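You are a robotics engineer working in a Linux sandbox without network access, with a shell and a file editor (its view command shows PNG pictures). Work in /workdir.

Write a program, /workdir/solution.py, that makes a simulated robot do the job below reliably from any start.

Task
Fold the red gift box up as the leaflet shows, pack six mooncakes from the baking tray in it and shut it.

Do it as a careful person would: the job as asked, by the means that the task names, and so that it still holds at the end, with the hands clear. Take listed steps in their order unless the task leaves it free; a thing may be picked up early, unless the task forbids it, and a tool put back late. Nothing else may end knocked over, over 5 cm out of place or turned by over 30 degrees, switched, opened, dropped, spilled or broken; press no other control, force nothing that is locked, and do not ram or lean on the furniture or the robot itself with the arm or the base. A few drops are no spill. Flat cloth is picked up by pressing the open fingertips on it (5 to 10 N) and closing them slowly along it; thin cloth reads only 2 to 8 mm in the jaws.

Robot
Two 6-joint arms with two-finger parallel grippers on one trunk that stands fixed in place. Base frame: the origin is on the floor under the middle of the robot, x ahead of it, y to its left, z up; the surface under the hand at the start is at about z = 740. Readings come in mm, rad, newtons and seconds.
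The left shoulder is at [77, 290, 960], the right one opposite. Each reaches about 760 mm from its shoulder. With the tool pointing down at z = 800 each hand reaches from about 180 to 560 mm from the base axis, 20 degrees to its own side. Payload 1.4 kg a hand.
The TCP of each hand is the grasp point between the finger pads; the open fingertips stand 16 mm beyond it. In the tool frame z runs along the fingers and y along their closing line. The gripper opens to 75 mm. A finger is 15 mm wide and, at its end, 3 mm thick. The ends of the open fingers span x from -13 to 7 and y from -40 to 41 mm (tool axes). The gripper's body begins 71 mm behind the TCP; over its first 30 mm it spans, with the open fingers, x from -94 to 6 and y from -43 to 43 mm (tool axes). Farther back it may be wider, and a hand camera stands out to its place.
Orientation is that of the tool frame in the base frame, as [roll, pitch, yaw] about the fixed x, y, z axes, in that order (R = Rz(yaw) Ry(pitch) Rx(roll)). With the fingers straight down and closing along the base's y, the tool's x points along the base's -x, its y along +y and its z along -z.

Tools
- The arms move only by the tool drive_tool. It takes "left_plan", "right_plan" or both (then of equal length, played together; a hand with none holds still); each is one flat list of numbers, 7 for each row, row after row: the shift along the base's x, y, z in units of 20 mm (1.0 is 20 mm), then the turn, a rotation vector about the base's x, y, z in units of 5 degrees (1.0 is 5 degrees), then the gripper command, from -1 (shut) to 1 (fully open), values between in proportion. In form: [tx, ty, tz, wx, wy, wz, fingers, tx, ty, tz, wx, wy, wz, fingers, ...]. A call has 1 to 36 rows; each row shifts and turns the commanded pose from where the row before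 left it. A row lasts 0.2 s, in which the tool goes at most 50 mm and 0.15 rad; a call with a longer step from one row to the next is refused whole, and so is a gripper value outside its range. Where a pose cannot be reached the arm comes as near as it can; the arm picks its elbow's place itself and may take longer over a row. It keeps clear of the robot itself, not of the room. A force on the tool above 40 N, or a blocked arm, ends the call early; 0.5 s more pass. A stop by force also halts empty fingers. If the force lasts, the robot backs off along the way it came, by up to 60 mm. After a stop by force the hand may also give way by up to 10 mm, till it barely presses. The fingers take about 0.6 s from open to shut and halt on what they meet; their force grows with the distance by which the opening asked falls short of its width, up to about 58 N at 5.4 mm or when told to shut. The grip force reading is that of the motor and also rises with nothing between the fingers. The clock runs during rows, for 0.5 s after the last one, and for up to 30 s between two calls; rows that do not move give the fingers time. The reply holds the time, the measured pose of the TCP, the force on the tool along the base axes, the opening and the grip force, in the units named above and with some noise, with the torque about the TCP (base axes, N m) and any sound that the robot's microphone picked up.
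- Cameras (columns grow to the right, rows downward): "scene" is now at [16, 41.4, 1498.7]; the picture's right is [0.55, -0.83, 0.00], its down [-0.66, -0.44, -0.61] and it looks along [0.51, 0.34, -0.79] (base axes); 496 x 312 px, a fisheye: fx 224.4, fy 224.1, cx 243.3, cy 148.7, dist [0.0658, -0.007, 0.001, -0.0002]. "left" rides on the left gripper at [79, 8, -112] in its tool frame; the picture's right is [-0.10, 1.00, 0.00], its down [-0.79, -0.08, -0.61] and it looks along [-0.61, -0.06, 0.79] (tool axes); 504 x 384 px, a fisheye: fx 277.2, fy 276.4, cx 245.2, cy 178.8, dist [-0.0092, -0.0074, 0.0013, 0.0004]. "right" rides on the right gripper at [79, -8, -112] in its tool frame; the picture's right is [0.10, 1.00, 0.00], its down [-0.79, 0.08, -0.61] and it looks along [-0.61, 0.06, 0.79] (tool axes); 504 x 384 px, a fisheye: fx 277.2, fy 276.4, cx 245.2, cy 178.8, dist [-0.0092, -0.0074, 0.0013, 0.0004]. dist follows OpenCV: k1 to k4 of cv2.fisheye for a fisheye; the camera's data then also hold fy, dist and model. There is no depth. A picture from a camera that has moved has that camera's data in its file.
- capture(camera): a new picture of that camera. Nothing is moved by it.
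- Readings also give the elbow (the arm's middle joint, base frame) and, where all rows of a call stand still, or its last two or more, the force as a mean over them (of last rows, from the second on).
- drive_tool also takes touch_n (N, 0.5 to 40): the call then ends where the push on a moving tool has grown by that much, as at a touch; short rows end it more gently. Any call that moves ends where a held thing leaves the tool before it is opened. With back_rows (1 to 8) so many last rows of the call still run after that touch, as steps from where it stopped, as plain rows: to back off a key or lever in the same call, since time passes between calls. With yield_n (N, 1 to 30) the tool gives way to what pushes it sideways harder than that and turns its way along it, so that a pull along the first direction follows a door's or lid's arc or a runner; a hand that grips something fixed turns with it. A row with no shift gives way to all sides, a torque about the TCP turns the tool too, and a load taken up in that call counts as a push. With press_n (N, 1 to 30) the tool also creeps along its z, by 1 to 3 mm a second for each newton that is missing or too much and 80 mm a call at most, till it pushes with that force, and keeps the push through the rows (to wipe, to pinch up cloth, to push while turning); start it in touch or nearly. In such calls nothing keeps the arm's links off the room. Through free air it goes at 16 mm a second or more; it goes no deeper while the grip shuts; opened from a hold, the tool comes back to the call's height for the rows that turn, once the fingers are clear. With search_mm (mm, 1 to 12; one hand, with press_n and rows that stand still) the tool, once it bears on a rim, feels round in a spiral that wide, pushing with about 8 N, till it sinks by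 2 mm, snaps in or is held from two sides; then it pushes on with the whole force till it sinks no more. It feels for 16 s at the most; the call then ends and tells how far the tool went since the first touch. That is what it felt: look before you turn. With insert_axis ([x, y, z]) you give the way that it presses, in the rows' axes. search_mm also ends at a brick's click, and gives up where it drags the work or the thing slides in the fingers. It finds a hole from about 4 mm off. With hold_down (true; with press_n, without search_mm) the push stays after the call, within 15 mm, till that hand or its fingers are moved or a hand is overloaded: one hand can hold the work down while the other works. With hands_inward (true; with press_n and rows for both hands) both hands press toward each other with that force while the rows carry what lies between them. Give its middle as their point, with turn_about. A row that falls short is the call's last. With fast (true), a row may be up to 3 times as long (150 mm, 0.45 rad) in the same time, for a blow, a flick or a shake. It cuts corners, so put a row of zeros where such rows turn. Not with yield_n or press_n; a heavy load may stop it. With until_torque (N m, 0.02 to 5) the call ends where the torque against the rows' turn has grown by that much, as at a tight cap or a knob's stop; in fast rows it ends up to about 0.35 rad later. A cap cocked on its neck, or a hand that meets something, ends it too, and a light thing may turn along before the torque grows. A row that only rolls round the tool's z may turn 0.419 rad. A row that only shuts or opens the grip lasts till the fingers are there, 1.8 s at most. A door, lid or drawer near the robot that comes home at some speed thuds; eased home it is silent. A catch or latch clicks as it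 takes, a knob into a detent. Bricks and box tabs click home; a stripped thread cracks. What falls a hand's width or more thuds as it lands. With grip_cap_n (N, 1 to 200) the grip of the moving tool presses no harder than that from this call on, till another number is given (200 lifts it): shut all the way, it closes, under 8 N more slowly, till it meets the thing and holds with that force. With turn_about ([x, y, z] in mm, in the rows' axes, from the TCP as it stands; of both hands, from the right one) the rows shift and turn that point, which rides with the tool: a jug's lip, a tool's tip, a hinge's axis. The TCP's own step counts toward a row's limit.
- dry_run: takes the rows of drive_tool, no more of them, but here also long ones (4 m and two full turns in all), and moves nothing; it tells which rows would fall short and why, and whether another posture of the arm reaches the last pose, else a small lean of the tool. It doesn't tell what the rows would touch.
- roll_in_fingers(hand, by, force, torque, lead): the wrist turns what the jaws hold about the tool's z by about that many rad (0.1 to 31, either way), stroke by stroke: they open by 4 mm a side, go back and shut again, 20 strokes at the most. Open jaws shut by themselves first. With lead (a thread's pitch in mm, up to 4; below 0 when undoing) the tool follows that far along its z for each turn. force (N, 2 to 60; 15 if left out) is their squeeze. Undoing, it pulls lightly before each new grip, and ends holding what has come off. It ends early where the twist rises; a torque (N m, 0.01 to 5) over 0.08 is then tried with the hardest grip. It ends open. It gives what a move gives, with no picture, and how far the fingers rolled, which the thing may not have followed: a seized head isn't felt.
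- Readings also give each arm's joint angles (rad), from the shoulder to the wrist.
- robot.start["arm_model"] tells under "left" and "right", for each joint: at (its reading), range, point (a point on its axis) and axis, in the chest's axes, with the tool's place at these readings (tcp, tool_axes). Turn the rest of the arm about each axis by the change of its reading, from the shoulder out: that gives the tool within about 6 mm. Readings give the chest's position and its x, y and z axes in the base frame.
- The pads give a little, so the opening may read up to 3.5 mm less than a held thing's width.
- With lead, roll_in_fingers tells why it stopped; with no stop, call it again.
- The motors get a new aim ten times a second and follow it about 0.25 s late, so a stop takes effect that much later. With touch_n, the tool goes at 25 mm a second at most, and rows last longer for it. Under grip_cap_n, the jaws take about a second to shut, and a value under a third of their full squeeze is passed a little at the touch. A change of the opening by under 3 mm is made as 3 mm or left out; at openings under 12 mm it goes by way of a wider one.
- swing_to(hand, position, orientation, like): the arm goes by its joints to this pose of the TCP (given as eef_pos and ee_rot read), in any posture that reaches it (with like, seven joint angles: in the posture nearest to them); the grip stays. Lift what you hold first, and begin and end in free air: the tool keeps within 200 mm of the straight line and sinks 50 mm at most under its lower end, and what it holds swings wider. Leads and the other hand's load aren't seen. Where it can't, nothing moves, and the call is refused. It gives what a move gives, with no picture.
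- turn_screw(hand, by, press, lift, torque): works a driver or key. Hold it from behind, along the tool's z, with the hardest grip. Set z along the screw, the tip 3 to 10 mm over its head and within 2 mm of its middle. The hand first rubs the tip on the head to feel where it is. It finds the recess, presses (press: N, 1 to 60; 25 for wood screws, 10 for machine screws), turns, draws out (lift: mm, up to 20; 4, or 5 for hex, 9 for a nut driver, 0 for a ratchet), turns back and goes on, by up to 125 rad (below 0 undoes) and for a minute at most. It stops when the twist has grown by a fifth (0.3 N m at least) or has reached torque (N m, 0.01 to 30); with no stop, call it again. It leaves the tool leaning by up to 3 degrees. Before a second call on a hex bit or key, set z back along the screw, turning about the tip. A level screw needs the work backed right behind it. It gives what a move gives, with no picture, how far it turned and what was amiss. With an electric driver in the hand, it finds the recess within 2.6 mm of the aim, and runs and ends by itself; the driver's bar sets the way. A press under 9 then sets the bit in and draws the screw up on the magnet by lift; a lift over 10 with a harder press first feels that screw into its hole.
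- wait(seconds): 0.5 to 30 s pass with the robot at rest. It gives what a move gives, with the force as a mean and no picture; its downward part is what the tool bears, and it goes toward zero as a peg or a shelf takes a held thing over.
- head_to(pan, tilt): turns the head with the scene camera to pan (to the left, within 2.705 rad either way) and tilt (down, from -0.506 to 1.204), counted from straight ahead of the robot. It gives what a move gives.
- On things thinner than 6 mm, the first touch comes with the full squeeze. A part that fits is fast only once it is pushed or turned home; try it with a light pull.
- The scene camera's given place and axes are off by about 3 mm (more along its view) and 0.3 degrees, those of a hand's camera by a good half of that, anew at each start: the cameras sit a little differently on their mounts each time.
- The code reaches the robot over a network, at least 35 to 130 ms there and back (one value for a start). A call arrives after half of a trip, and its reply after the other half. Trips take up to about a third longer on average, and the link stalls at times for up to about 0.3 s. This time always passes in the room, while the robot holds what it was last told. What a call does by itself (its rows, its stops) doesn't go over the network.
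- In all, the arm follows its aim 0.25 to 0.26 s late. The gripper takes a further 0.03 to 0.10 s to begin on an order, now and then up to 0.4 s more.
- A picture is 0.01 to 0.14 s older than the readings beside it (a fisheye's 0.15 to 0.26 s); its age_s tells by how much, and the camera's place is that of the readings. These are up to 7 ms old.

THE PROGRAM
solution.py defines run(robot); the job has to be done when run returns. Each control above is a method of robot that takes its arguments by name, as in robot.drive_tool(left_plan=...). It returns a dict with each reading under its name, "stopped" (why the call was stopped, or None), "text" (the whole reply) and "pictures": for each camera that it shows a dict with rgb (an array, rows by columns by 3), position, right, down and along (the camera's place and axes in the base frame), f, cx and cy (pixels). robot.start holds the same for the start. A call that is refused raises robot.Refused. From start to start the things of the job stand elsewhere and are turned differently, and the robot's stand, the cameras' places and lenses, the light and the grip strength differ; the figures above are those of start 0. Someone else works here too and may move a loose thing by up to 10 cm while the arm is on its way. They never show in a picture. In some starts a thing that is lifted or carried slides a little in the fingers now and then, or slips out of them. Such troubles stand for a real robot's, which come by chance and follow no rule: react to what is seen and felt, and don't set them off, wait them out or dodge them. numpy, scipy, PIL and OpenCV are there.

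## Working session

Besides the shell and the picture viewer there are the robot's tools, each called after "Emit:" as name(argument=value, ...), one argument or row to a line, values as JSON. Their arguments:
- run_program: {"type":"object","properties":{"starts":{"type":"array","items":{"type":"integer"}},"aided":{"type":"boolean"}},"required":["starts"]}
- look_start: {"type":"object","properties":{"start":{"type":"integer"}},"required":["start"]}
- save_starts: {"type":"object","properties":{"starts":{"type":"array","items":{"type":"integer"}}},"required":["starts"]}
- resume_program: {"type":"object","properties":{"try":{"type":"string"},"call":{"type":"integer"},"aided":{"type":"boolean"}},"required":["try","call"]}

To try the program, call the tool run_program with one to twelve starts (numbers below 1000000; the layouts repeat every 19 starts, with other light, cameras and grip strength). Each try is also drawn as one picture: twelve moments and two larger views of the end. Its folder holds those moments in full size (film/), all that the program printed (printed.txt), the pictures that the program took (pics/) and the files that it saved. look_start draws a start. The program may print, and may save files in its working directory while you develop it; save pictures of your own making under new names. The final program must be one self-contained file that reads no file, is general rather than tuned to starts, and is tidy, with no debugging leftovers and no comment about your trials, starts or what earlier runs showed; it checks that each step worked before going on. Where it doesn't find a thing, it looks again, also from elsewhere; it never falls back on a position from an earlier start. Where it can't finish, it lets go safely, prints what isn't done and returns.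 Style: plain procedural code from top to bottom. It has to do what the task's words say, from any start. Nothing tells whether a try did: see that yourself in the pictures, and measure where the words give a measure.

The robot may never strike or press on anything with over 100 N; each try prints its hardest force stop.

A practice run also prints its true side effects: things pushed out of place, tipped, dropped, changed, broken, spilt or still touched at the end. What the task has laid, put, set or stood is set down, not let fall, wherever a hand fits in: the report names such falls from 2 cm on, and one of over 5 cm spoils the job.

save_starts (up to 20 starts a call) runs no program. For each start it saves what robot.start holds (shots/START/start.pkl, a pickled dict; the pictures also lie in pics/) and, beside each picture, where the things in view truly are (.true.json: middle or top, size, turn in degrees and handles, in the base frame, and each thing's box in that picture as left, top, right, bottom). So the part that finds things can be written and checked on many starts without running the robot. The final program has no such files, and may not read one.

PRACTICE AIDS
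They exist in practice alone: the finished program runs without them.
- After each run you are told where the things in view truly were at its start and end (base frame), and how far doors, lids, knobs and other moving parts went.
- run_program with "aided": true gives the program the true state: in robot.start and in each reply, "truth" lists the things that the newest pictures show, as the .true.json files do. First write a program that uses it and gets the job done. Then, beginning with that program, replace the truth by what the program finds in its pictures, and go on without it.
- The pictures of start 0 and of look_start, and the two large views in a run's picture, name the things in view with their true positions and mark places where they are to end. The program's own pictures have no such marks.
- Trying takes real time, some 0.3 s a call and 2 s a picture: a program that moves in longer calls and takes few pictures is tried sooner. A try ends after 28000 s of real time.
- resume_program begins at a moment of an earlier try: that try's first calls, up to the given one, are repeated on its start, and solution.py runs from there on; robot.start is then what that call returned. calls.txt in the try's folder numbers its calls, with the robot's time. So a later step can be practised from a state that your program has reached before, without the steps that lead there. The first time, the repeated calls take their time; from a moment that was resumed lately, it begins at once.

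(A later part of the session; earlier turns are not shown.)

```bash
cd /workdir/src; cat p7_steps.py
```

```text
# ---------------------------------------------------------------- making a stroke

def go_to_rest(hand):
    if np.linalg.norm(difference(tool_pose(hand), RESTS[hand])) > 25:
        travel(hand, RESTS[hand], 75)
        recall_aim(hand)


def retreat(hand):
    """Let go, draw the fingers back and take the hand to its rest."""
    tool = tool_pose(hand)
    if hand in S.holding or S.now[hand + "_grip_force"] > 2 and S.now[hand + "_finger_gap"] > 1.5:
        set_opening(hand, min(S.now[hand + "_finger_gap"] + 12, 75))
    if room_from_things(arm_now(hand)[0], {}, ())[0] < 30:
        go(hand, step_to(tool, speed=60), step_to(shifted(tool, 15 * Z - 55 * tool[:3, 2]), speed=70))
    go_to_rest(hand)


GAZE = (0.35, 1.1)


def gaze(pan, tilt):
    if S.gaze != (pan, tilt):
        act("head_to", pan=pan, tilt=tilt)
        S.gaze = pan, tilt


def find_box():
    """With the hands at rest, see where the box is and how it stands; if need be, with the head turned."""
    for pan, tilt in (GAZE, (0.7, 1.0), (0.0, 1.0), GAZE):
        gaze(pan, tilt)
        if look("scene") > 0.7:
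            return gaze(*GAZE)
    raise Failed("the box is not to be seen")


def glance(hand):
    """Look with a hand's camera and, if that leaves doubt, with the head's.  Returns the hand's picture."""
    agreement, view = look(hand), S.view
    if agreement < 0.8:
        look("scene")
    return view


def inspect(hand, target, away, unlike=None):
    """Look at a point with a hand's camera, from a pose that suits the arm and differs from an earlier one."""
    tools = np.tile(np.eye(4), (len(ROTATIONS), 1, 1))
    tools[:, :3, :3], tools[:, :3, 3] = ROTATIONS, target - ROTATIONS @ (-0.45 * away, 0, away)
    index, own, tight, _, q = fitting(hand, step_to(tools, 75), ())
    if not len(index):
        return None
    pick = index[np.argmin(own + 4 * tight + np.abs(q[:, 5]) / 10 + (0 if unlike is None else np.abs(TURNS[unlike, index] - 55) / 3))]
    travel(hand, tools[pick], 75)
    glance(hand)
    return pick


def loose_cakes(view):
    """The cakes in a picture that are not in their slots."""
    box = inverse(box_pose())
    return [foot for foot in find_cakes(view) if all(np.linalg.norm(carry(box, foot)[:2] - spot) > 25 for spot in S.packed)]


def note_loose_cakes(cakes):
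    note_cakes({f"cake {i}": foot for i, foot in enumerate(cakes[:CAKES - len(S.packed)])})
    if len(S.cakes) == CAKES and not any(map(in_box, cakes)):
        note_tray(cakes[:CAKES])


def views_from_elsewhere():
    for pan, tilt in ((-0.1, 1.0), (0.5, 0.8)):
        gaze(pan, tilt)
        yield take_picture("scene")
    for hand in HANDS:
        yield take_picture(hand)
    for hand in HANDS:
        inspect(hand, box_pose()[:3, 3], 150)
        go_to_rest(hand)
        yield S.view


def find_loose_cakes():
    """Find the cakes that are yet to be packed in the last picture; look from elsewhere while some are missing."""
    cakes, views = loose_cakes(S.view), views_from_elsewhere()
    while len(cakes) + len(S.packed) < CAKES and (view := next(views, None)):
        cakes += [foot for foot in loose_cakes(view) if all(np.linalg.norm(foot - known) > 35 for known in cakes)]
    gaze(*GAZE)
    if not cakes and len(S.packed) < CAKES:
        raise Failed("no mooncake is to be seen")
    note_loose_cakes(cakes)


def confirm():
    """Look closely at panels that have moved and were not seen since."""
    for hand in HANDS:
        if S.unseen:
            log('UNSEEN', S.unseen)  #D
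            index = list(PANELS).index(min(S.unseen))
            inspect(hand, (placed_panels(S.mean[BOX], S.mean[BENDS])[index] @ PANEL_BLOCKS[index][0])[:3, 3], 110)
            go_to_rest(hand)
    S.unseen = {}


def check_unchanged(shape, leeway=12):
    """Break off if the box's pose and creases are no longer those that a stroke was planned for."""
    change = S.mean[:len(SHAPE)] - shape
    if np.linalg.norm(change[[0, 1, 5]] * (1, 1, 2)) > 12:
        raise Interrupted("the box has moved")
    unsure = DOUBLE_WALL if bends()["front"] > 78 else ("top",)
    if any(abs(by) > leeway for name, by in zip(CREASES, change[BENDS]) if name in S.worked and name not in unsure):
        raise Interrupted("a panel has moved")


def approach(hand, stroke, looking=True, leeway=12):
    """Take a hand to the start of a stroke and look from there.  Returns the stroke's path as it is after the look."""
    shape = shape_with({})
    travel(hand, stroke()[0].tool, stroke()[0].gap)
    S.view = glance(hand) if looking else S.view
    check_unchanged(shape, leeway)
    if not allowed(hand, stroke()):
        raise Interrupted("the arm cannot follow")
    return stroke()


def must_follow(hand, path):
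    if not follow(hand, path):
        raise Interrupted("a stroke was cut short")


def back_out(hand, path):
    """Take a hand back along the path by which it came."""
    go(hand, *[step_to(point.tool, point.gap, speed=80) for point in path[-2::-1]])


def shaken(changes, touched):
    """After a stroke, grow less sure of the box's place and of the creases, most of those that bore the stroke."""
    bearing = [PANELS[name].parent for name in CREASES if name in changes]
    for name, angle in bends().items():
        doubt(name, 6 if name in bearing else 3 if name in touched or abs(angle) > 5 else 0)
    box_may_have_moved(4)
    to_be_seen(changes)


def work_on(creases):
    """Note the creases that a stroke bends, and those that bear it.  Only these are expected to be found changed."""
    S.worked = {name for crease in CREASES if crease in creases for name in (crease, PANELS[crease].parent)}


def carry_out(hand, stroke, hold, touched):
    """Make a stroke while the other hand holds the box, if it takes that; take the hands away and see what came of it."""
    before, held, changes = bends(), {}, {}
    work_on(stroke()[-1].angles)
    try:
        if hold:
            holding = approach(other(hand), hold)
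            held = holding[-1].angles
            must_follow(other(hand), holding)
            expect(held, 2)
            box_may_have_moved(3)
        path = approach(hand, stroke, "back" not in held)
        changes = {name: value for name, value in path[-1].angles.items() if name not in held}
        S.guesses = [changes]
        must_follow(hand, path)
        expect(changes, 8)
        S.guesses = [{name: before[name] for name in changes if name in CREASES}]
    finally:
        expect({name: before[name] for name in held}, 4)
        shaken(changes, touched)
    if hold:
        back_out(other(hand), holding)
    close_up = take_picture(hand)
    go_to_rest(hand)
    go_to_rest(other(hand))
    find_box()
    cakes = loose_cakes(S.view)
    if len(cakes) + len(S.packed) >= CAKES:
        note_loose_cakes(cakes)
    recognise(close_up)
    confirm()


NO_WAY = "no pose of the hands fits"


def no_way():
    raise Interrupted(NO_WAY)


def planned(cost, make=no_way):
    """A plan: what it costs, and the function that carries it out."""
    return SimpleNamespace(cost=cost, make=make if np.isfinite(cost) else no_way)


def plan(choices, touched, hold_choices=None):
    """The cost of the best way to make a stroke, and a function that makes it."""
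    cost, hand, stroke, hold = choose(choices, ("table", *touched), hold_choices)
    return planned(cost, partial(carry_out, hand, stroke, hold, touched))


# ---------------------------------------------------------------- folding

def plan_side_lift(name):
    """Hold a side down and tilt the blank up about its crease: by the right rim, or by the left wall once that stands."""
    s = SIDES[name]
    if name == "left":
        choices = [(abs(u) / 20 + (pitch / 14) ** 2, partial(lift_path, u, turn(X, 11) @ turn(Y, pitch) @ pointing(-Z, flip * Y)))
                   for u in (0, -45, 45) for pitch in range(-40, 41, 10) for flip in (1, -1)]
    else:
        choices = [(cost + 44 - top, partial(tilt_path, "right side", wall, spot, rot, top, True))
                   for top in (44, 38) for cost, wall, spot, rot in wall_grips(["left side"], range(-36, 37, 12))]
    tight = hits_robot(name + " side", 42)
    return plan([(cost + tight, stroke) for cost, stroke in choices], list(PANELS),
                holds(18, (0, 126 * s), (0, -2 * s), [(u, 126 * s) for u in (0, -35, 35)]))


def plan_side_sweep(name):
    """A side that lies low is first raised with little overlap.  Its ears end up bent a little outward."""
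    s, crease = SIDES[name], name + " side"
    pushes = [((np.clip(1.05 * bends()[crease] - 2, 5, 14), 14), 65, 29, 4, 0)] * int(bends()[crease] < 25) + [((15, 15), 158, 88, 8, 14)]
    ears = {ear: -18 for ear in with_children(crease)[1:] if abs(bends()[ear]) < 20}
    choices = [(cost + abs(u) / 20, stroke) for u in (0, -45, 45)
               for cost, stroke in steered(partial(sweep_path, crease, (u, s * 151.2), -s * Y, pushes, False, ears), ("table", *with_children(crease)))]
    return plan(choices, with_children(crease), holds(20, (0, -66 * s), (0, 2 * s)))


def plan_ear(name, end):
    s, crease = SIDES[name], f"{name} {end} ear"
    e, top, seconds = (-1, 144, 3) if end == "front" else (1, 152, 2)
    stroke = partial(sweep_path, crease, (e * 123, s * 143), -s * Y, [((34, 28), top, 0.57 * top, 10, seconds)], True, {})
    return plan(steered(stroke, ("table", "floor", crease, end)), ["floor", crease, end], holds(14, (0, -66 * s)) + [(cost + 6, hold) for cost, hold in clamps(8)])


def plan_tilt(crease, tops):
    walls = [wall for wall in standing_walls() if wall != "front" and not S.packed]
    costs = {top: (tops[0] - top) / 2 + hits_robot(crease, top) for top in tops}
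    return plan([(cost / 2 + costs[top], partial(tilt_path, crease, wall, spot, rot, top))
                 for top in tops for cost, wall, spot, rot in wall_grips(walls, range(-56, 57, 7))], [*walls, "floor"])


def astride_front(path, places):
    """Ways to take a path with the fingers on both sides of the front wall, best at the first of these places."""
    return [(abs(v - places[0]) / 30 + (pitch / 14) ** 2 + ((lean - 2) / 3) ** 2, partial(path, v, turn(Y, -lean) @ turn(X, pitch) @ pointing(-Z, flip * X)))
            for v in places for pitch in range(-36, 37, 12) for lean in (4, 0, -4) for flip in (1, -1)]


FRONT_TOUCHED = [*with_children("front"), "left front ear", "right front ear", "floor"]


def plan_front_roll():
    half_rolled = bends()["top"] + bends()["inner"] > 68
    return plan(astride_front(relock_path if half_rolled else lock_path, (0, -28, 28)), FRONT_TOUCHED, clamps(12))


def plan_front_press():
    """Press on the locked wall over one tab, and the next time over the other."""
    return plan(astride_front(press_path, np.array([55, 40, 20]) * (-1) ** S.setbacks), FRONT_TOUCHED)


def plan_wing_start(name):
    s, wing = SIDES[name], name + " wing"
    return plan([((105 - top) / 4 + ((pitch - 10) / 25) ** 2 + abs(u - 225) / 15,
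                  partial(twist_path, wing, wing, (u, s * 111), turn(Z, s * pitch) @ pointing(-s * Y, flip * Z), np.linspace(45, top, 4), 1, 75))
                 for top in (105, 90, 75) for u in (210, 228) for pitch in range(-10, 51, 10) for flip in (1, -1)], with_children("back"))


def plan_wing_sweep(name):
    s, wing = SIDES[name], name + " wing"
    flat = {name: 0 for name in ("back", "lid") if name == "back" or bends()[name] > 6}
    stroke = partial(sweep_path, wing, (200, s * 138.6), -s * Y, [((14, 14), 165, 98, 8, 5)], False, flat)
    spots = [(u, v * s) for u in (145, 185, 225) for v in (-60, -10, 40, 75)]
    return plan(steered(stroke, ("table", wing, "lid")), [wing, "lid"], holds(18, (200, -10 * s), (0, 2 * s), spots, **flat))


def plan_back():
    course = np.linspace(bends()["back"], 90, 7)
    choices = [(6 * slip + (pitch / 20) ** 2 + (225 - u) / 15,
                partial(twist_path, "back", name + " wing", (u, s * 114), turn(Z, s * pitch) @ pointing(-s * Y, flip * Z), course, 3, 44, slip))
               for name, s in SIDES.items() for u in (205, 225) for pitch in range(-30, 31, 10) for flip in (1, -1) for slip in (0.25, 0.45, 0.65)]
    return plan(choices, with_children("back"), holds(15, (0, 0)) + clamps(8))


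def plan_flap():
    grips = [(pitch, v) for pitch in range(-100, 101, 10) for v in ((-68, -30, 30, 68) if abs(pitch) < 40 else (68 * np.sign(pitch),))]
    return plan([((top < 100) * (110 - top) * 2 + start / 15,
                  partial(twist_path, "flap", "flap", (288, v), turn(Z, pitch) @ pointing(-X, flip * Z), np.linspace(start, top, 5), (102 - top) / 2, 60 + start / 3))
                 for top in (100, 92, 84) for start in (0, 25, 45) for pitch, v in grips for flip in (1, -1)], ["back", "lid", "flap"])


# ---------------------------------------------------------------- moving the box to where the arms can work

def way_cramped(target):
    return max(cramped(on_the_way(target, share)) for share in (0.35, 0.7, 1))


def remoteness(place, target):
    return np.linalg.norm(np.subtract(place, target) * (1, 1, 3))


def plan_shift(target):
    """Pinch a standing wall and slide the box to the target, or a good part of the way."""
    grips = [(wall, (u, s * 122), -s * Y) for name, s in SIDES.items() for wall in {name + " side"} & set(standing_walls()) for u in (0, -40, 40)]
    grips += [("front", (u, v), X) for v in (0, -60, 60) for u in (-98, -110) if "front" in standing_walls()]
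    return plan([((pitch / 18) ** 2 + 60 * (1 - share) + (spot[0] == -110) * 3,
                  partial(shift_path, wall, spot, turn(Z, pitch) @ pointing(inward, flip * Z), tuple(on_the_way(target, share).values())))
                 for wall, spot, inward in grips for pitch in range(-45, 46, 15) for flip in (1, -1) for share in (1, 0.5)],
                [*with_children("front"), "left side", "right side"])


def plan_slide(target):
    """Drag or shove the flat blank nearer to the target."""
    here, choices = box_place(), []
    far = remoteness(here, target)
    for share in (1, 0.5):
        way = np.r_[target[:2] - here[:2], 0] * share * min(1, 120 / far)
        cost = 50 * remoteness(here + way, target) / far + way_cramped(here + way)
        choices += [(cost + (lean / 16) ** 2, partial(drag_path, turn(Z, spin) @ turn(Y, -lean) @ DOWN, way))
                    for spin in range(0, 360, 20) for lean in range(-24, 37, 12)]
        angle = np.clip(target[2] - here[2], -25, 25) * share
        for u, v in ((-155, 97.7), (-95, 149.2), (215, 138.6), (290, 86.5)) if abs(angle) > 3 else ():
            s = np.sign(angle * (BLANK_MIDDLE[0] - u))
            rim, inward = np.array([u, s * v, 0]), -s * Y
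            cost = 50 * remoteness(shoved_place(rim, inward, angle), target) / far + way_cramped(shoved_place(rim, inward, angle))
            choices += [(cost + (pitch / 16) ** 2 + (lean / 16) ** 2,
                         partial(shove_path, rim, inward, turn(X, s * lean) @ turn(inward, pitch) @ pointing(-Z, flip * inward), angle))
                        for pitch in range(-40, 41, 10) for lean in (0, 12, -12, 24, -24) for flip in (1, -1)]
    return plan(choices, list(PANELS))


def cost_if(changes, planner):
    """What a step would cost with these changes to the box."""
    mean, cakes = S.mean, S.cakes
    riding = {name: carry(inverse(box_pose()), foot) for name, foot in cakes.items() if in_box(foot)}
    S.mean = np.r_[shape_with(changes), mean[len(SHAPE):]]
    note_cakes({**cakes, **{name: carry(box_pose(), foot) for name, foot in riding.items()}})
    cost, S.mean = planner().cost, mean
    note_cakes(cakes)
    return cost


def plan_ahead(*steps):
    """The cost of the worst of several steps, each given as the changes made till then and its planner."""
    worst = 0
    for changes, planner in steps:
        worst = max(worst, cost_if(changes, planner)) if np.isfinite(worst) else worst
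    return SimpleNamespace(cost=worst, make=lambda: None)


def better_place(planner, places, cost_here):
    """Near one of the places that suit a step, where the box has room and the step costs least; None to stay."""
    near = np.mgrid[-60:61:20, -60:61:20, -20:21:10].reshape(3, -1).T
    spots = np.vstack([place + near for place in places])
    odds = np.concatenate([3 * rank + np.linalg.norm(near * (1, 1, 3), axis=1) / 8 for rank in range(len(places))])
    odds += [remoteness(spot, box_place()) / 40 + cramped(at_place(spot)) + way_cramped(spot) for spot in spots]
    best, found = (cost_here - SHIFT_COST, None), 0
    for _ in range(16):
        pick = odds.argmin()
        if odds[pick] >= best[0] or found == 3:
            break
        cost = cost_if(at_place(spots[pick]), planner)
        found += np.isfinite(cost)
        log('   place', spots[pick], round(odds[pick]), np.round(cost))  #D
        best = min(best, (cost + odds[pick], spots[pick]), key=lambda b: b[0])
        odds += 12 * np.exp(-(np.linalg.norm((spots - spots[pick]) * (1, 1, 3), axis=1) / 35) ** 2)
        odds[pick] = np.inf
    return best[1]


SHIFT_COST = 25


def make_room_for(planner, places):
    """Plan a step, after moving the box if the arms work much better elsewhere."""
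    step, target, searches = planner(), None, 0
    for _ in range(8):
        note_table(carry(box_pose(), CUBE * (70, 90, 0)))
        if target is None or remoteness(target, box_place()) < 15:
            target, searches = better_place(planner, places, step.cost) if searches < 2 else None, searches + 1
        if target is None:
            break
        shift = plan_shift(target) if standing_walls() else plan_slide(target)
        log('MOVE', box_place(), target, step.cost, shift.cost)  #D
        if not np.isfinite(shift.cost):
            break
        shift.make()
        S.guesses = []
        step = planner()
        if step.cost < SHIFT_COST + 15:
            break
    return step


def clear_hands():
    """Take both hands away, the upper one first."""
    for hand in 2 * sorted(HANDS, key=lambda hand: -tool_pose(hand)[2, 3]):
        with suppress(Interrupted):
            retreat(hand)


def attempt(what, planner, places):
    """Make one try at a step, and tell how much it counts.  If it is broken off, take the hands away and look afresh."""
    log('=====', what)  #D
    S.guesses = []
    try:
        make_room_for(planner, places).make()
        return 1
    except Interrupted as trouble:
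        print(f"Broken off while {what}: {trouble}.")
        log('TROUBLE', trouble)  #D
        clear_hands()
        box_may_have_moved(6)
        find_box()
        with suppress(Interrupted):
            find_loose_cakes()
            confirm()
        return 1.5 if str(trouble) == NO_WAY else 0.6
```

```bash
cd /workdir/src; cat p8_top.py; cat ../tmp/exp.py
```

```text
# ---------------------------------------------------------------- packing

def plan_cake(name, slot):
    choices, touched = [], ("table", name, "tray", "floor")
    for lean in range(-32, 49, 8):
        rots = np.array([turn(Z, yaw) @ turn(Y, -lean) @ DOWN for yaw in range(0, 360, 10)])
        for hand in HANDS:
            ends = [fitting(hand, over_cake(rots, foot, gap), touched) for foot, gap in ((S.cakes[name], 66), (carry(box_pose(), (*slot, CARD)), 55))]
            firsts, seconds = (index[np.argsort(tight + np.abs(q[:, 4] - 45) / 20)[:3]] for index, _, tight, _, q in ends)
            choices += [((lean / 16) ** 2, partial(cake_path, name, slot, rots[a], rots[b])) for a in firsts for b in seconds]
    cost, hand, stroke, _ = choose(choices, touched)
    return planned(cost, partial(pack_cake, hand, stroke, name, slot))


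def plan_packing(cakes=None, budget=None):
    """The first step of a way to fill the slots in their order, with the farthest cakes first.  A cake that no hand
    can carry to a slot in one go is set down in the box's middle on its way."""
    known, packed, budget = S.cakes, S.packed, budget or [40]
    cakes, box = known if cakes is None else cakes, box_pose()
    spots = {name: carry(inverse(box), foot)[:2] for name, foot in cakes.items()}
    astray = [name for name in cakes if in_box(cakes[name])]

    def free(slot, name):
        return all(np.linalg.norm(np.subtract(slot, spot)) > 50 for spot in packed + [spots[each] for each in spots if each != name])
    moves = [(name, slot) for slot in SLOTS for name in astray or sorted(cakes, key=lambda name: -np.linalg.norm(spots[name])) if free(slot, name)]
    moves = [move for move in moves if astray or move[1] == moves[0][1]]
    moves += [(name, WAYSIDE) for name, _ in moves if not astray and free(WAYSIDE, name)]
    best = planned(np.inf if cakes else 0)
    for name, slot in moves:
        if best.cost < 100 or budget[0] <= 0:
            break
        budget[0] -= 1
        note_cakes(cakes)
        step = plan_cake(name, slot)
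        if np.isfinite(step.cost):
            left = {each: carry(box, (*slot, CARD)) if each == name else foot for each, foot in cakes.items() if each != name or slot == WAYSIDE}
            S.packed = packed + [slot] * (slot != WAYSIDE)
            step.cost = max(step.cost + 5 * (slot == WAYSIDE), min(plan_packing(left, budget).cost, 100 * len(left)))
            S.packed, best = packed, min(best, step, key=lambda each: each.cost)
    note_cakes(known)
    return best


def put_back(hand, path):
    """Carry a cake back along its way and set it down where it was taken."""
    reached = min(range(2, len(path) - 2), key=lambda i: np.linalg.norm(difference(path[i].tool, tool_pose(hand))))
    go(hand, *[step_to(shifted(point.tool, 20 * Z), speed=70) for point in path[reached:2:-1]], step_to(path[2].tool, speed=50))
    open_gently(hand, 62)


def check_packed(view):
    """A cake that is seen off its slot still counts as packed if it leaves room for the others and for the lid's flaps."""
    open_slots = [slot for slot in SLOTS if all(np.linalg.norm(np.subtract(slot, spot)) > 30 for spot in S.packed)]
    for foot in find_cakes(view):
        spot = carry(inverse(box_pose()), foot)[:2]
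        if in_box(foot): log('   in box', spot)  #D
        others = [slot for slot in S.packed if not 9 < np.linalg.norm(spot - slot) < 30]
        harmless = spot[0] > -36 and abs(spot[1]) < 67 and all(np.linalg.norm(spot - slot) > 51 for slot in open_slots)
        S.packed = others + [tuple(spot)] * bool(harmless and len(others) < len(S.packed))


def pack_cake(hand, stroke, name, slot):
    """Look for the cake from above it, take it, look at the box from above that, and set the cake down."""
    work_on(())
    approach(hand, stroke)
    seen = min(loose_cakes(S.view), key=lambda foot: np.linalg.norm(foot - S.cakes[name]), default=np.inf)
    if np.linalg.norm(seen - S.cakes[name]) > 12:
        raise Interrupted("the cake has moved")
    S.cakes[name], shape = seen, shape_with({})
    path = stroke()
    try:
        must_follow(hand, path[:-5])
        box_may_have_moved(2)
        glance(hand)
        check_unchanged(shape)
        must_follow(hand, stroke()[-5:])
    except Interrupted:
        if holds_cake(hand):
            put_back(hand, path)
        raise
    S.packed += [slot] * (slot != WAYSIDE)
    box_may_have_moved(2)
    check_packed(glance(hand))
    go_to_rest(hand)
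    find_box()
    find_loose_cakes()


# ---------------------------------------------------------------- shutting

LID = ("back", "lid", "flap")
LID_TOUCHED = ("table", "flap", "lid", "top", "inner", "front")


def lid_is_in():
    return min(bends()["back"], bends()["lid"]) > 70


def plan_reopening():
    """With its crease set too far, the lid would put its wings down on the back ears."""
    start = [bends()[name] for name in LID]
    return plan([choice for v in (0, 50, -50) for choice in steered(partial(reopen_path, v, start), LID_TOUCHED)], LID_TOUCHED)


def plan_shutting():
    """One hand swings the lid up, and then props the back wall, while the other tucks the flap in."""
    start = [bends()[name] for name in LID]
    tucks = [((pitch / 20) ** 2, partial(tuck_path, 0, turn(X, pitch) @ pointing(-Z, flip * X), start)) for pitch in range(-40, 41, 10) for flip in (1, -1)]
    ends = {partial(lambda tuck: tuck()[5:], tuck): (cost, tuck) for cost, tuck in tucks if any(review(h, tuck(), LID_TOUCHED) for h in HANDS)}
    cost, hand, end, prop = choose([(cost, end) for end, (cost, _) in ends.items()], LID_TOUCHED, props(0, start[2]), ("table", *PANELS))
    waiting = hand and review(hand, ends[end][1]()[:3], LID_TOUCHED)
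    if not waiting:
        return planned(np.inf)
    best = (np.inf, None)
    for more, swing in steered(partial(swing_path, 60 * S.arm[other(hand)].side, start), LID_TOUCHED):
        work, last = (review(other(hand), part, LID_TOUCHED) for part in (swing(), swing()[-4:]))
        if work:
            best = min(best, (more + work.penalty + crowding(last.spheres, [s[-1:] for s in waiting.spheres]), swing), key=lambda b: b[0])
    return planned((cost + best[0]) / 2, partial(shut_lid, hand, best[1], ends[end][1], prop))


def shut_lid(hand, swing, tuck, prop):
    helper = other(hand)
    work_on(("lid", "flap"))
    path = approach(helper, swing)[:-2]
    states = [[bends()[name] for name in LID], (50, 20, 60), (50, 35, 75), (50, 50, 60), (70, 45, 75)]
    S.guesses = [dict(zip(LID, state)) for state in states]
    must_follow(helper, path)
    expect(path[-1].angles, 5)
    box_may_have_moved(3)
    path = approach(hand, tuck, leeway=25)[:3]
    must_follow(hand, path)
    go(helper, step_to(shifted(S.goal[helper].tool, 50 * Z)))
    expect(path[-1].angles, 5)
    go_to_rest(helper)
    must_follow(hand, tuck()[3:6])
    expect(tuck()[5].angles, 5)
    box_may_have_moved(3)
    propping = approach(helper, prop, leeway=25)
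    must_follow(helper, propping)
    must_follow(hand, tuck()[6:])
    expect(tuck()[-1].angles, 5)
    back_out(helper, propping)
    go_to_rest(hand)
    go_to_rest(helper)
    shaken({"lid": 90}, LID_TOUCHED)
    find_box()
    confirm()


def plan_pat():
    return plan([(abs(v) / 20 + (lean / 14) ** 2, partial(pat_path, v, turn(turn(Z, way)[0], lean) @ turn(Z, spin) @ DOWN))
                 for v in (0, -30, 30) for lean in (0, 14, 28) for way in range(0, 360, 60) for spin in range(0, 360, 45)], LID_TOUCHED)


# ---------------------------------------------------------------- the job

# Places of the box (x, y, yaw) at which the arms are at ease with each part of the job.
FOR_SIDES = [(390, 150, 10), (390, 190, 35)]
FOR_EARS = {"back": [(370, 130, 5), (380, 180, 35)], "front": [(400, 130, 5), (405, 180, 35)]}
FOR_FRONT = [(405, 170, 35), (450, 130, 10)]
FOR_WINGS = {"left": [(345, 120, 0), (360, 190, 20)], "right": [(345, 120, 0), (300, 200, 0), (290, 270, 0)]}
FOR_BACK = [(375, 160, 30), (360, 120, 0)]
FOR_LID = [(385, 150, 38)]
MOST_TRIES = 6


def survey():
    """Find the blank, the leaflet and the cakes, and learn how the hands' readings are off."""
    move({hand: [step_to(RESTS[hand], 75, speed=200)] for hand in HANDS})
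    gaze(*GAZE)
    expect(search_box(take_picture("scene")), 12)
    find_box()
    views = [S.view]
    find_loose_cakes()
    look("left")
    foot = find_leaflet(views + [S.view])
    if foot is None:
        gaze(0.9, 0.9)
        foot = find_leaflet(views + [S.view, take_picture("scene")])
        gaze(*GAZE)
    if foot is not None:
        note_leaflet(foot)
    note_table(*under_things())
    for hand in HANDS:
        first = inspect(hand, box_pose()[:3, 3], 110)
        inspect(hand, box_pose()[:3, 3], 75, first)
        go_to_rest(hand)
    find_box()


def job_step(what, planner, places, measure=lambda: 0, wanted=1, least=0, patience=2):
    """A step is done when its measure has the wanted value.  Once it had that, or after so many tries, the least will do."""
    return SimpleNamespace(what=what, planner=planner, places=places, measure=measure, wanted=wanted, least=least, patience=patience)


def angle_of(*creases):
    return lambda: sum(bends()[name] for name in creases)


def lid_off_table():
    """The back wall's angle, which matters while a finger has yet to get under a wing."""
    return bends()["back"] if min(bends()[name + " wing"] for name in SIDES) < 20 else np.inf


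def job_steps():
    """The steps of the job in their order."""
    left_side = partial(plan_ahead, ({}, partial(plan_side_lift, "left")), ({"left side": 12}, partial(plan_side_sweep, "left")))
    steps = [job_step("making room for the left side", left_side, FOR_SIDES, patience=1)]
    for name in SIDES:
        steps += [job_step(f"starting the {name} side", partial(plan_side_lift, name), FOR_SIDES, angle_of(name + " side"), 7, 5),
                  job_step(f"folding the {name} side up", partial(plan_side_sweep, name), FOR_SIDES, angle_of(name + " side"), 82, 62)]
    steps += [job_step(f"folding the {name} {end} ear in", partial(plan_ear, name, end), FOR_EARS[end], angle_of(f"{name} {end} ear"), 68, 55, 3)
              for end in ("back", "front") for name in SIDES]
    steps += [job_step("starting the front wall", partial(plan_tilt, "front", (68, 60)), FOR_FRONT, angle_of("front"), 16, 12),
              job_step("rolling the front wall over the ears", plan_front_roll, FOR_FRONT, angle_of("front"), 78, 78),
              job_step("pressing the tabs home", plan_front_press, FOR_FRONT, lambda: S.clicks, 2, 0, 5),
              job_step("starting the back wall", partial(plan_tilt, "back", (66, 58, 50, 42)), FOR_BACK, lid_off_table, 5, 3, 3)]
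    for name in SIDES:
        steps += [job_step(f"starting the {name} wing", partial(plan_wing_start, name), FOR_WINGS[name], angle_of(name + " wing"), 25, 20),
                  job_step(f"folding the {name} wing", partial(plan_wing_sweep, name), FOR_WINGS[name], angle_of(name + " wing"), 90, 75, 3)]
    steps += [job_step("raising the back wall", plan_back, FOR_BACK, angle_of("back", "lid"), 26, 20, 3),
              job_step("folding the flap", plan_flap, FOR_LID, angle_of("flap"), 44, 30, 3),
              job_step("making room for the cakes", partial(plan_ahead, ({}, plan_shutting), ({}, plan_packing)), FOR_LID, patience=1)]
    steps += [job_step(f"packing mooncake {count}", plan_packing, FOR_LID, lambda: len(S.packed), count, count) for count in range(1, CAKES + 1)]
    return steps + [job_step("opening the lid wide", plan_reopening, FOR_LID, lambda: bends()["lid"] < 41 or lid_is_in(), 1, 1),
                    job_step("shutting the lid", plan_shutting, FOR_LID, lid_is_in, 1, 1),
                    job_step("pressing the lid down", plan_pat, FOR_LID, angle_of("back", "lid"), np.inf, 168, 1)]


def first_undone(steps):
    """The first step that is not done as the box now is."""
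    for step in steps:
        content = step.what in S.finished or S.tries[step.what] >= step.patience
        if step.measure() < (step.least if content else step.wanted):
            return step
        if step.what not in S.finished: S.finished.add(step.what); checkpoint(step.what)  #D
        S.finished.add(step.what)
    return None


def work_through(steps):
    """Do the steps, going back to an earlier one whenever its work has come undone."""
    while step := first_undone(steps):
        S.setbacks = int(np.ceil(S.tries[step.what]))
        if S.tries[step.what] >= MOST_TRIES:
            raise Failed(f"{step.what} did not work")
        if step.what == STOP_AT: return  #D
        S.clicks *= int(bends()["front"] > 70)
        S.refusals *= S.setbacks > 0
        S.tries[step.what] += attempt(step.what, step.planner, step.places)


def run(robot):
    begin(robot)
    steps = job_steps()
    try:
        survey()
        work_through(steps)
        print("The box is folded, packed with six mooncakes and shut.")
    except (Failed, Interrupted) as trouble:
        clear_hands()
        print(f"Stopped: {trouble}.  Not done:", ", ".join(step.what for step in steps[steps.index(first_undone(steps) or steps[-1]):]))
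attempt("shutting the lid", plan_shutting, FOR_LID); peek()
```

```bash
cd /workdir/src; cat p5_plan.py
```

```text
# ---------------------------------------------------------------- planning

def hand_spheres():
    """The shut gripper as spheres in the tool frame: centre, radius, and the finger (1, -1, 0) each belongs to."""
    spheres = []
    for z, count in ((15, 2), (9, 2), (2, 3), (-5, 3), (-13, 3), (-23, 4), (-35, 4), (-50, 4)):
        r = np.interp(z, (-50, -13, 15), (11, 3.5, 1))
        for x in np.linspace(np.interp(z, (-50, -13, 15), (-62, -28, -6)) + r, 6 - r, count):
            spheres += [(x, s * r, z, r, s) for s in (1, -1)]
    spheres += [(x, y, -78, 17, 0) for x in (-79, -56, -32, -9) for y in (-28, 0, 28)]
    spheres += [(x, y, z, 5, 0) for x in (-90, 2) for y in (-39, 39) for z in (-67, -90)]
    spheres += [(-44, 0, -125, 38, 0), (81, 0, -117, 28, 0), (45, 0, -122, 14, 0), (15, 0, -127, 12, 0)]
    spheres = np.array(spheres, float)
    return spheres[:, :3], spheres[:, 3], spheres[:, 4]


HAND_CENTRES, HAND_RADII, FINGER = hand_spheres()
RADII = np.r_[HAND_RADII, 38, 37, 35, 42, [47.0] * 12]
FINGER_ENDS = 34
ROOM_WANTED, ROOM_NEEDED = 14.0, 2.0
HELD = ("table", *[name for name in PANELS if "ear" not in name])


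def block(place, size, cylinder=False):
    """An obstacle: the inverse of its middle's pose, half its size, and whether it is round."""
    return inverse(place), np.array(size) / 2, cylinder


def cake_block(foot, width):
    return block(pose(place=foot + CAKE_HEIGHT / 2 * Z), (width, width, CAKE_HEIGHT), True)


BODY = [block(pose(place=(29, 0, 850)), (300, 900, 24)), block(pose(place=(0, 0, 1000)), (200, 160, 1400))]
PANEL_BLOCKS = [(pose(place=(*(p.outline.min(0) + p.outline.max(0)) / 2, CARD / 2)), (*np.ptp(p.outline, axis=0), CARD))
                for p in PANELS.values()]


def box_blocks(angles):
    """The panels and the packed cakes as obstacles, with these changes to the box as it is believed."""
    key = (*np.round(shape_with(angles), 1), *S.packed)
    if key not in S.blocks:
        places = placed_panels(key[BOX], key[BENDS])
        S.blocks[key] = [block(place @ middle, size) for place, (middle, size) in zip(places, PANEL_BLOCKS)]
        S.blocks[key] += [cake_block(carry(places[0], (*spot, CARD)), CAKE_WIDTH - 4) for spot in S.packed]
    return S.blocks[key]


def arm_spheres(hand, tools, gaps):
    """For each tool pose, the centres of the spheres that make up gripper and arm; the upper arm's come last."""
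    arm = S.arm[hand]
    q = np.radians(joints_for(arm, tools))[:, :, None]
    local = HAND_CENTRES + np.multiply.outer(np.broadcast_to(gaps, len(tools)), FINGER / 2)[..., None] * Y
    gripper = local @ tools[:, :3, :3].transpose(0, 2, 1) + tools[:, None, :3, 3]
    out = np.cos(q[:, 0]) * X - arm.side * np.sin(q[:, 0]) * Y
    pitch = q[:, 1:4].sum(1)
    wrist = tools[:, :3, 3] - HAND * tools[:, :3, 2] - HAND_SIDE * tools[:, :3, 0]
    cuff = wrist - WRIST * (np.sin(pitch) * out + np.cos(pitch) * Z)
    shoulder = arm.base + SHOULDER * out
    elbow = shoulder + UPPER_ARM * (np.sin(q[:, 1]) * out + np.cos(q[:, 1]) * Z)
    crank = elbow + CRANK * (np.sin(q[:, 1] + q[:, 2]) * Z - np.cos(q[:, 1] + q[:, 2]) * out)
    outward = np.sin(pitch) * Z - np.cos(pitch) * out
    motor = [wrist + 69 * outward, 0.3 * wrist + 0.7 * cuff + 37 * outward]
    links = [motor, np.linspace(wrist, cuff, 3)[:2], np.linspace(cuff, crank, 6), np.linspace(elbow, shoulder, 6)]
    return np.concatenate([gripper, np.concatenate(links).transpose(1, 0, 2)], 1)


def distances(centres, blocks, radii=RADII):
    """From each sphere, by default those of an arm, to each obstacle."""
    places, halves, cylinders = (np.array(a) for a in zip(*blocks))
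    local = (centres @ places[:, :3, :3].reshape(-1, 3).T).reshape(*centres.shape[:-1], len(blocks), 3) + places[:, :3, 3]
    local[..., cylinders, :2] = np.linalg.norm(local[..., cylinders, :2], axis=-1, keepdims=True) * (1, 0)
    return np.linalg.norm(np.maximum(np.abs(local) - halves, 0), axis=-1) - radii[:, None]


def apart(first, second, radii=(RADII, RADII)):
    """The least distance between two sets of spheres, for each pose."""
    square = (first ** 2).sum(-1)[..., None] + (second ** 2).sum(-1)[..., None, :] - 2 * first @ np.swapaxes(second, -1, -2)
    return (np.sqrt(np.maximum(square, 0)) - radii[0][:, None] - radii[1]).min((-2, -1))


def room_from_robot(centres):
    """How far an arm stays from the robot's body, and its gripper from its own upper arm."""
    count = len(HAND_RADII)
    return np.minimum(distances(centres, BODY)[:, :-3].min((1, 2)), apart(centres[:, :count], centres[:, -6:], (HAND_RADII, RADII[-6:])))


def room_from_things(centres, angles, touched):
    """How far an arm stays from the table and all on it.  The fingers' ends are free to touch the named things."""
    names = ["table", *PANELS, *["packed cake"] * len(S.packed), *S.things]
    blocks = [block(pose(place=(0, 0, TABLE - 500)), (4000, 4000, 1000)), *box_blocks(angles), *S.things.values()]
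    gaps = distances(centres, blocks)
    near = [name in touched for name in names]
    gaps[..., :FINGER_ENDS, near] = np.inf
    gaps[..., :np.count_nonzero(FINGER), near] += 8
    return gaps.min((1, 2))


def cramped(changes):
    """A penalty for the box, with these changes, touching the things round it or leaving the table."""
    shape = shape_with(changes)
    places = placed_panels(shape[BOX], shape[BENDS])
    if any(cv2.pointPolygonTest(S.table, tuple(corner[:2]), False) < 0 for corner in carry(places[0], CUBE * (60, 75, 0))):
        return np.inf
    points = rim_points(places)
    things = [thing for name, thing in S.things.items() if name not in S.cakes or not in_box(S.cakes[name])]
    return np.maximum(1 - distances(points, BODY + things, np.zeros(1)).min(1) / 10, 0).sum()


def hits_robot(crease, top):
    """A penalty for the box coming near the robot's body as it tips up about a crease."""
    shapes = [shape_with(tipped(crease, angle)) for angle in np.linspace(0, top, 4)[1:]]
    room = min(distances(rim_points(placed_panels(shape[BOX], shape[BENDS])), BODY, np.zeros(1)).min() for shape in shapes)
    return np.inf if room < 8 else 2 * max(20 - room, 0)


def in_box(foot):
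    return np.all(np.abs(carry(inverse(box_pose()), foot)[:2]) < (70, 95))


def note_table(*points):
    """All that is known of the table is that it reaches wherever things have lain."""
    S.table = cv2.convexHull(np.vstack([S.table.reshape(-1, 2), np.vstack(points)[:, :2]]).astype(np.float32))


def under_things():
    """Points of the table under the flat blank and the things round it."""
    return [rim_points(placed_panels(S.mean[BOX], S.mean[BENDS]))] + [carry(inverse(place), 0.9 * half * CUBE) for place, half, _ in S.things.values()]


def arm_now(hand):
    """An arm's spheres where it is, and where it is told to be."""
    return [arm_spheres(hand, tool[None], S.now[hand + "_finger_gap"]) for tool in (tool_pose(hand), S.aim[hand])]


def review(hand, path, touched):
    """Rate a path: its penalty for tight spots, and the arm's spheres along it, as they are and as they are aimed."""
    arm = S.arm[hand]
    q = joints_for(arm, np.array([p.tool for p in path]))
    spare = slack(arm, q).min()
    if spare < 5 or np.abs(np.diff(q, axis=0)).max() > 60:
        return None
    room, real = np.inf, []
    for last, point in zip(path[:1] + path, path):
        step = difference(point.tool, last.tool)
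        shares = np.linspace(1, 0, int(np.linalg.norm(step * (1, 1, 1, 2, 2, 2)) / 16) + 1, endpoint=False)
        real.append(arm_spheres(hand, np.array([nudged(last.tool, t * step) for t in shares]), point.width))
        room = min(room, room_from_things(real[-1][:None if point.angles == last.angles else 1], point.angles, touched).min())
        if room < ROOM_NEEDED:
            return None
    real = np.concatenate(real)
    aims = np.array([aim_for(hand, joints, 0, p.push) for joints, p in zip(q, path)])
    aimed = arm_spheres(hand, aims, [p.width for p in path])
    spare = min(spare, slack(arm, joints_for(arm, aims)).min() + 3.5)
    room = min(room, room_from_robot(real).min() - 5, room_from_robot(aimed).min() - 8)
    if spare < 5 or room < ROOM_NEEDED:
        return None
    return SimpleNamespace(penalty=1.5 * max(ROOM_WANTED - room, 0) + max(14 - spare, 0), spheres=(real, aimed), path=path)


def crowding(first, second):
    """The penalty for two arms coming close, each given as it is and as it is aimed.  Each refusal asks for more room."""
    room = min(apart(a, b).min() for a, b in zip(first, second)) - 18 * S.refusals
    return np.inf if room < 8 else max(25 - room, 0)


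def other(hand):
    return HANDS[1 - HANDS.index(hand)]


def choose(choices, touched, holds=None, held_things=HELD):
    """The best of the choices (cost, function that gives a path), for either hand.  With holds, choices of the same
    kind for the other hand, also the best hold that leaves room for it.  Returns cost, hand, stroke and hold.
    After setbacks, other choices than the best get their chance."""
    S.blocks, best, held = {}, (np.inf, None, None, None), {}
    holds = holds and sorted(holds, key=lambda choice: choice[0])
    resting = {hand: [arm_spheres(hand, RESTS[hand][None], 75)] * 2 for hand in HANDS}
    chance = np.random.default_rng(S.setbacks)
    choices = [(cost + chance.uniform(0, 8 * max(S.setbacks - 1, 0)), stroke) for cost, stroke in choices]
    for cost, stroke in sorted(choices, key=lambda choice: choice[0]):
        if cost >= best[0] - 4:
            break
        path = stroke()
        for hand in HANDS:
            work = review(hand, path, touched)
            if work and not holds:
                best = min(best, (cost + work.penalty + crowding(work.spheres, resting[other(hand)]), hand, stroke, None), key=lambda b: b[0])
            for i, (hold_cost, hold) in enumerate(holds if work and holds else ()):
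                total = cost + work.penalty + hold_cost
                if total >= best[0] - 2:
                    break
                if (hand, i) not in held:
                    held[hand, i] = review(other(hand), hold(), held_things)
                if held[hand, i] and total + held[hand, i].penalty < best[0]:
                    pressing = [spheres[-1:] for spheres in held[hand, i].spheres]
                    total += held[hand, i].penalty + crowding(work.spheres, pressing)
                    if total < best[0] and all(room_from_things(pressing[0], p.angles, held_things) > 4 for p in path):
                        best = (total, hand, stroke, hold)
    return best


LEANS = [(0, 0)] + [(lean, way) for lean in (10, 20, 30, 40, 50) for way in np.arange(0, 360, 600 / lean)]
ROTATIONS = np.array([turn(turn(Z, way)[0], lean) @ turn(Z, spin) @ DOWN for lean, way in LEANS for spin in range(0, 360, 20)])
TURNS = np.degrees(np.arccos(np.clip((np.einsum("aij,bij->ab", ROTATIONS, ROTATIONS) - 1) / 2, -1, 1)))
JOINT_WEIGHTS = np.array([1, 1, 1, 0.5, 0.5, 0.4])


def fitting(hand, point, touched):
    """Of a waypoint's many orientations, those that a hand can take: their index, own cost, cost of tightness,
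    the gripper's middle and the weighted joint angles."""
    q = joints_for(S.arm[hand], point.tool)
    spare, own = slack(S.arm[hand], q), point.cost + (1 + point.tool[:, 2, 2]) * 25
    index = np.flatnonzero((spare > 7) & (own < 45))
    centres = arm_spheres(hand, point.tool[index], point.width)
    room = np.minimum(room_from_things(centres, point.angles, touched), room_from_robot(centres) - 12)
    tight = np.maximum(ROOM_WANTED - room, 0) ** 2 / 2 + np.maximum(16 - spare[index], 0) ** 2 / 3
    facts = index, own[index], tight, centres[:, :len(HAND_RADII)].mean(1), q[index] * JOINT_WEIGHTS
    return [fact[room > ROOM_NEEDED + 1] for fact in facts]


def steered(stroke, touched):
    """Choices for a stroke that may take another orientation at each waypoint: for either hand the cheapest sequence
    of orientations, found by dynamic programming, and such as keep the hand more to its own side."""
    points, choices = stroke(repeat(ROTATIONS)), []
    whim = (ROTATIONS * np.random.default_rng(S.setbacks).normal(size=(3, 3))).sum((1, 2)) * 3 * max(S.setbacks - 1, 0)
    for hand in HANDS:
        side, stages = S.arm[hand].side * Y, [fitting(hand, point, touched) for point in points]
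        for aside in (0 * X, side, side + X, side - X) if all(len(stage[0]) for stage in stages) else ():
            total, trail, last, joints = np.zeros(len(stages[0][0])), [], stages[0][0], stages[0][4]
            for index, own, tight, middle, q in stages:
                ways = total[:, None] + np.where(TURNS[np.ix_(last, index)] < 27, (cdist(joints, q) / 5) ** 2, np.inf)
                total, last, joints = ways.min(0) + own + whim[index] + tight - 0.5 * middle @ aside, index, q
                trail.append(ways.argmin(0))
            pick, rots, cost = total.argmin(), [], 0
            for (index, own, *_), back in zip(stages[::-1], trail[::-1]):
                rots, cost, pick = [ROTATIONS[index[pick]]] + rots, cost + own[pick] / len(stages), back[pick]
            if np.isfinite(total.min()):
                choices.append((cost, partial(stroke, rots)))
    return choices


def route(hand, tool, gap):
    """Waypoints through free air from where the hand is to a pose: straight by the joints, or by a detour."""
    arm, neighbour = S.arm[hand], arm_now(other(hand))
    start, end = joints_for(arm, tool_pose(hand)), joints_for(arm, tool)

    def room(q):
        centres = arm_spheres(hand, np.array([chain(arm, joints)[0] for joints in q]), max(gap, S.gap[hand]))
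        return np.min([room_from_things(centres, {}, ()), room_from_robot(centres), *(apart(centres, n) - 5 for n in neighbour)])
    needed = min(25, room([start, end]) - 3)
    chance = np.random.default_rng(0)
    for spread in np.linspace(0, 40, 300):
        vias = np.linspace(start, end, 4) + spread * np.outer((0, 1, 1, 0), chance.normal(size=6) - 0.6 * np.eye(6)[1])
        q = np.vstack([np.linspace(a, b, int(np.abs((b - a) * JOINT_WEIGHTS).max() / 3) + 2)[1:] for a, b in zip(vias, vias[1:])])
        if slack(arm, q).min() > min(3, slack(arm, start) - 1) and room(q) > needed:
            return [step_to(chain(arm, joints)[0], gap, speed=220) for joints in q[::-1][::3][::-1]]
    raise Interrupted(f"the {hand} hand finds no free way")


def travel(hand, tool, gap):
    S.holding.discard(hand)
    if not go(hand, *route(hand, tool, gap), step_to(tool, gap), grip_cap_n=200):
        raise Interrupted(f"the {hand} hand was stopped on its way")


def press_to(hand, point, fix):
    """Go to a waypoint whose force is only a guess.  The force and the aim are corrected, in fix, until the fingertip
    neither lags nor strays.  Tells whether it has come near."""
    way = unit(point.push)
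    for _ in range(3):
        if not go(hand, step_to(shifted(point.tool, fix.offset), point.gap, fix.gain * point.push, point.speed, point.angles)):
            return False
        pushing, idle = (carry(aim_for(hand, read_joints(hand), 0, share * fix.gain * point.push), TIP * Z) for share in (1, 0))
        error = tip_error(hand, point)
        ahead, astray = error @ way, error - (error @ way) * way
        fix.gain = np.clip(fix.gain * np.clip(1 - 0.8 * ahead / max((pushing - idle) @ way, 6), 0.7, 1.35), 0.4, 1.8)
        fix.offset = np.clip(fix.offset - (fix.offset @ way) * way - 0.6 * astray, -9, 9)
        if ahead > -4.5 and np.linalg.norm(astray) < 7:
            break
    return ahead > -20


def follow(hand, path):
    """Run along a path and do what its waypoints ask for on arrival.  Where that tells more of the box's place, the
    rest of the path goes with it.  Tells whether all of it was done."""
    fix, batch, origin = SimpleNamespace(gain=0.85, offset=np.zeros(3)), [], inverse(box_pose())
    for point, after in zip(path, path[1:] + [None]):
        point = SimpleNamespace(**{**vars(point), "tool": box_pose() @ origin @ point.tool})
        batch.append(point)
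        if S.stepwise == 1 and not (point.then or point.guessed) and len(path) > 5: point.then = lambda hand: True  #D
        if point.then or point.guessed or not after or after.guessed:
            arrived = press_to(hand, point, fix) if point.guessed else go(hand, *batch)
            if not arrived or (point.then and point.then(hand) is False):
                return False
            batch = []
    return True
```

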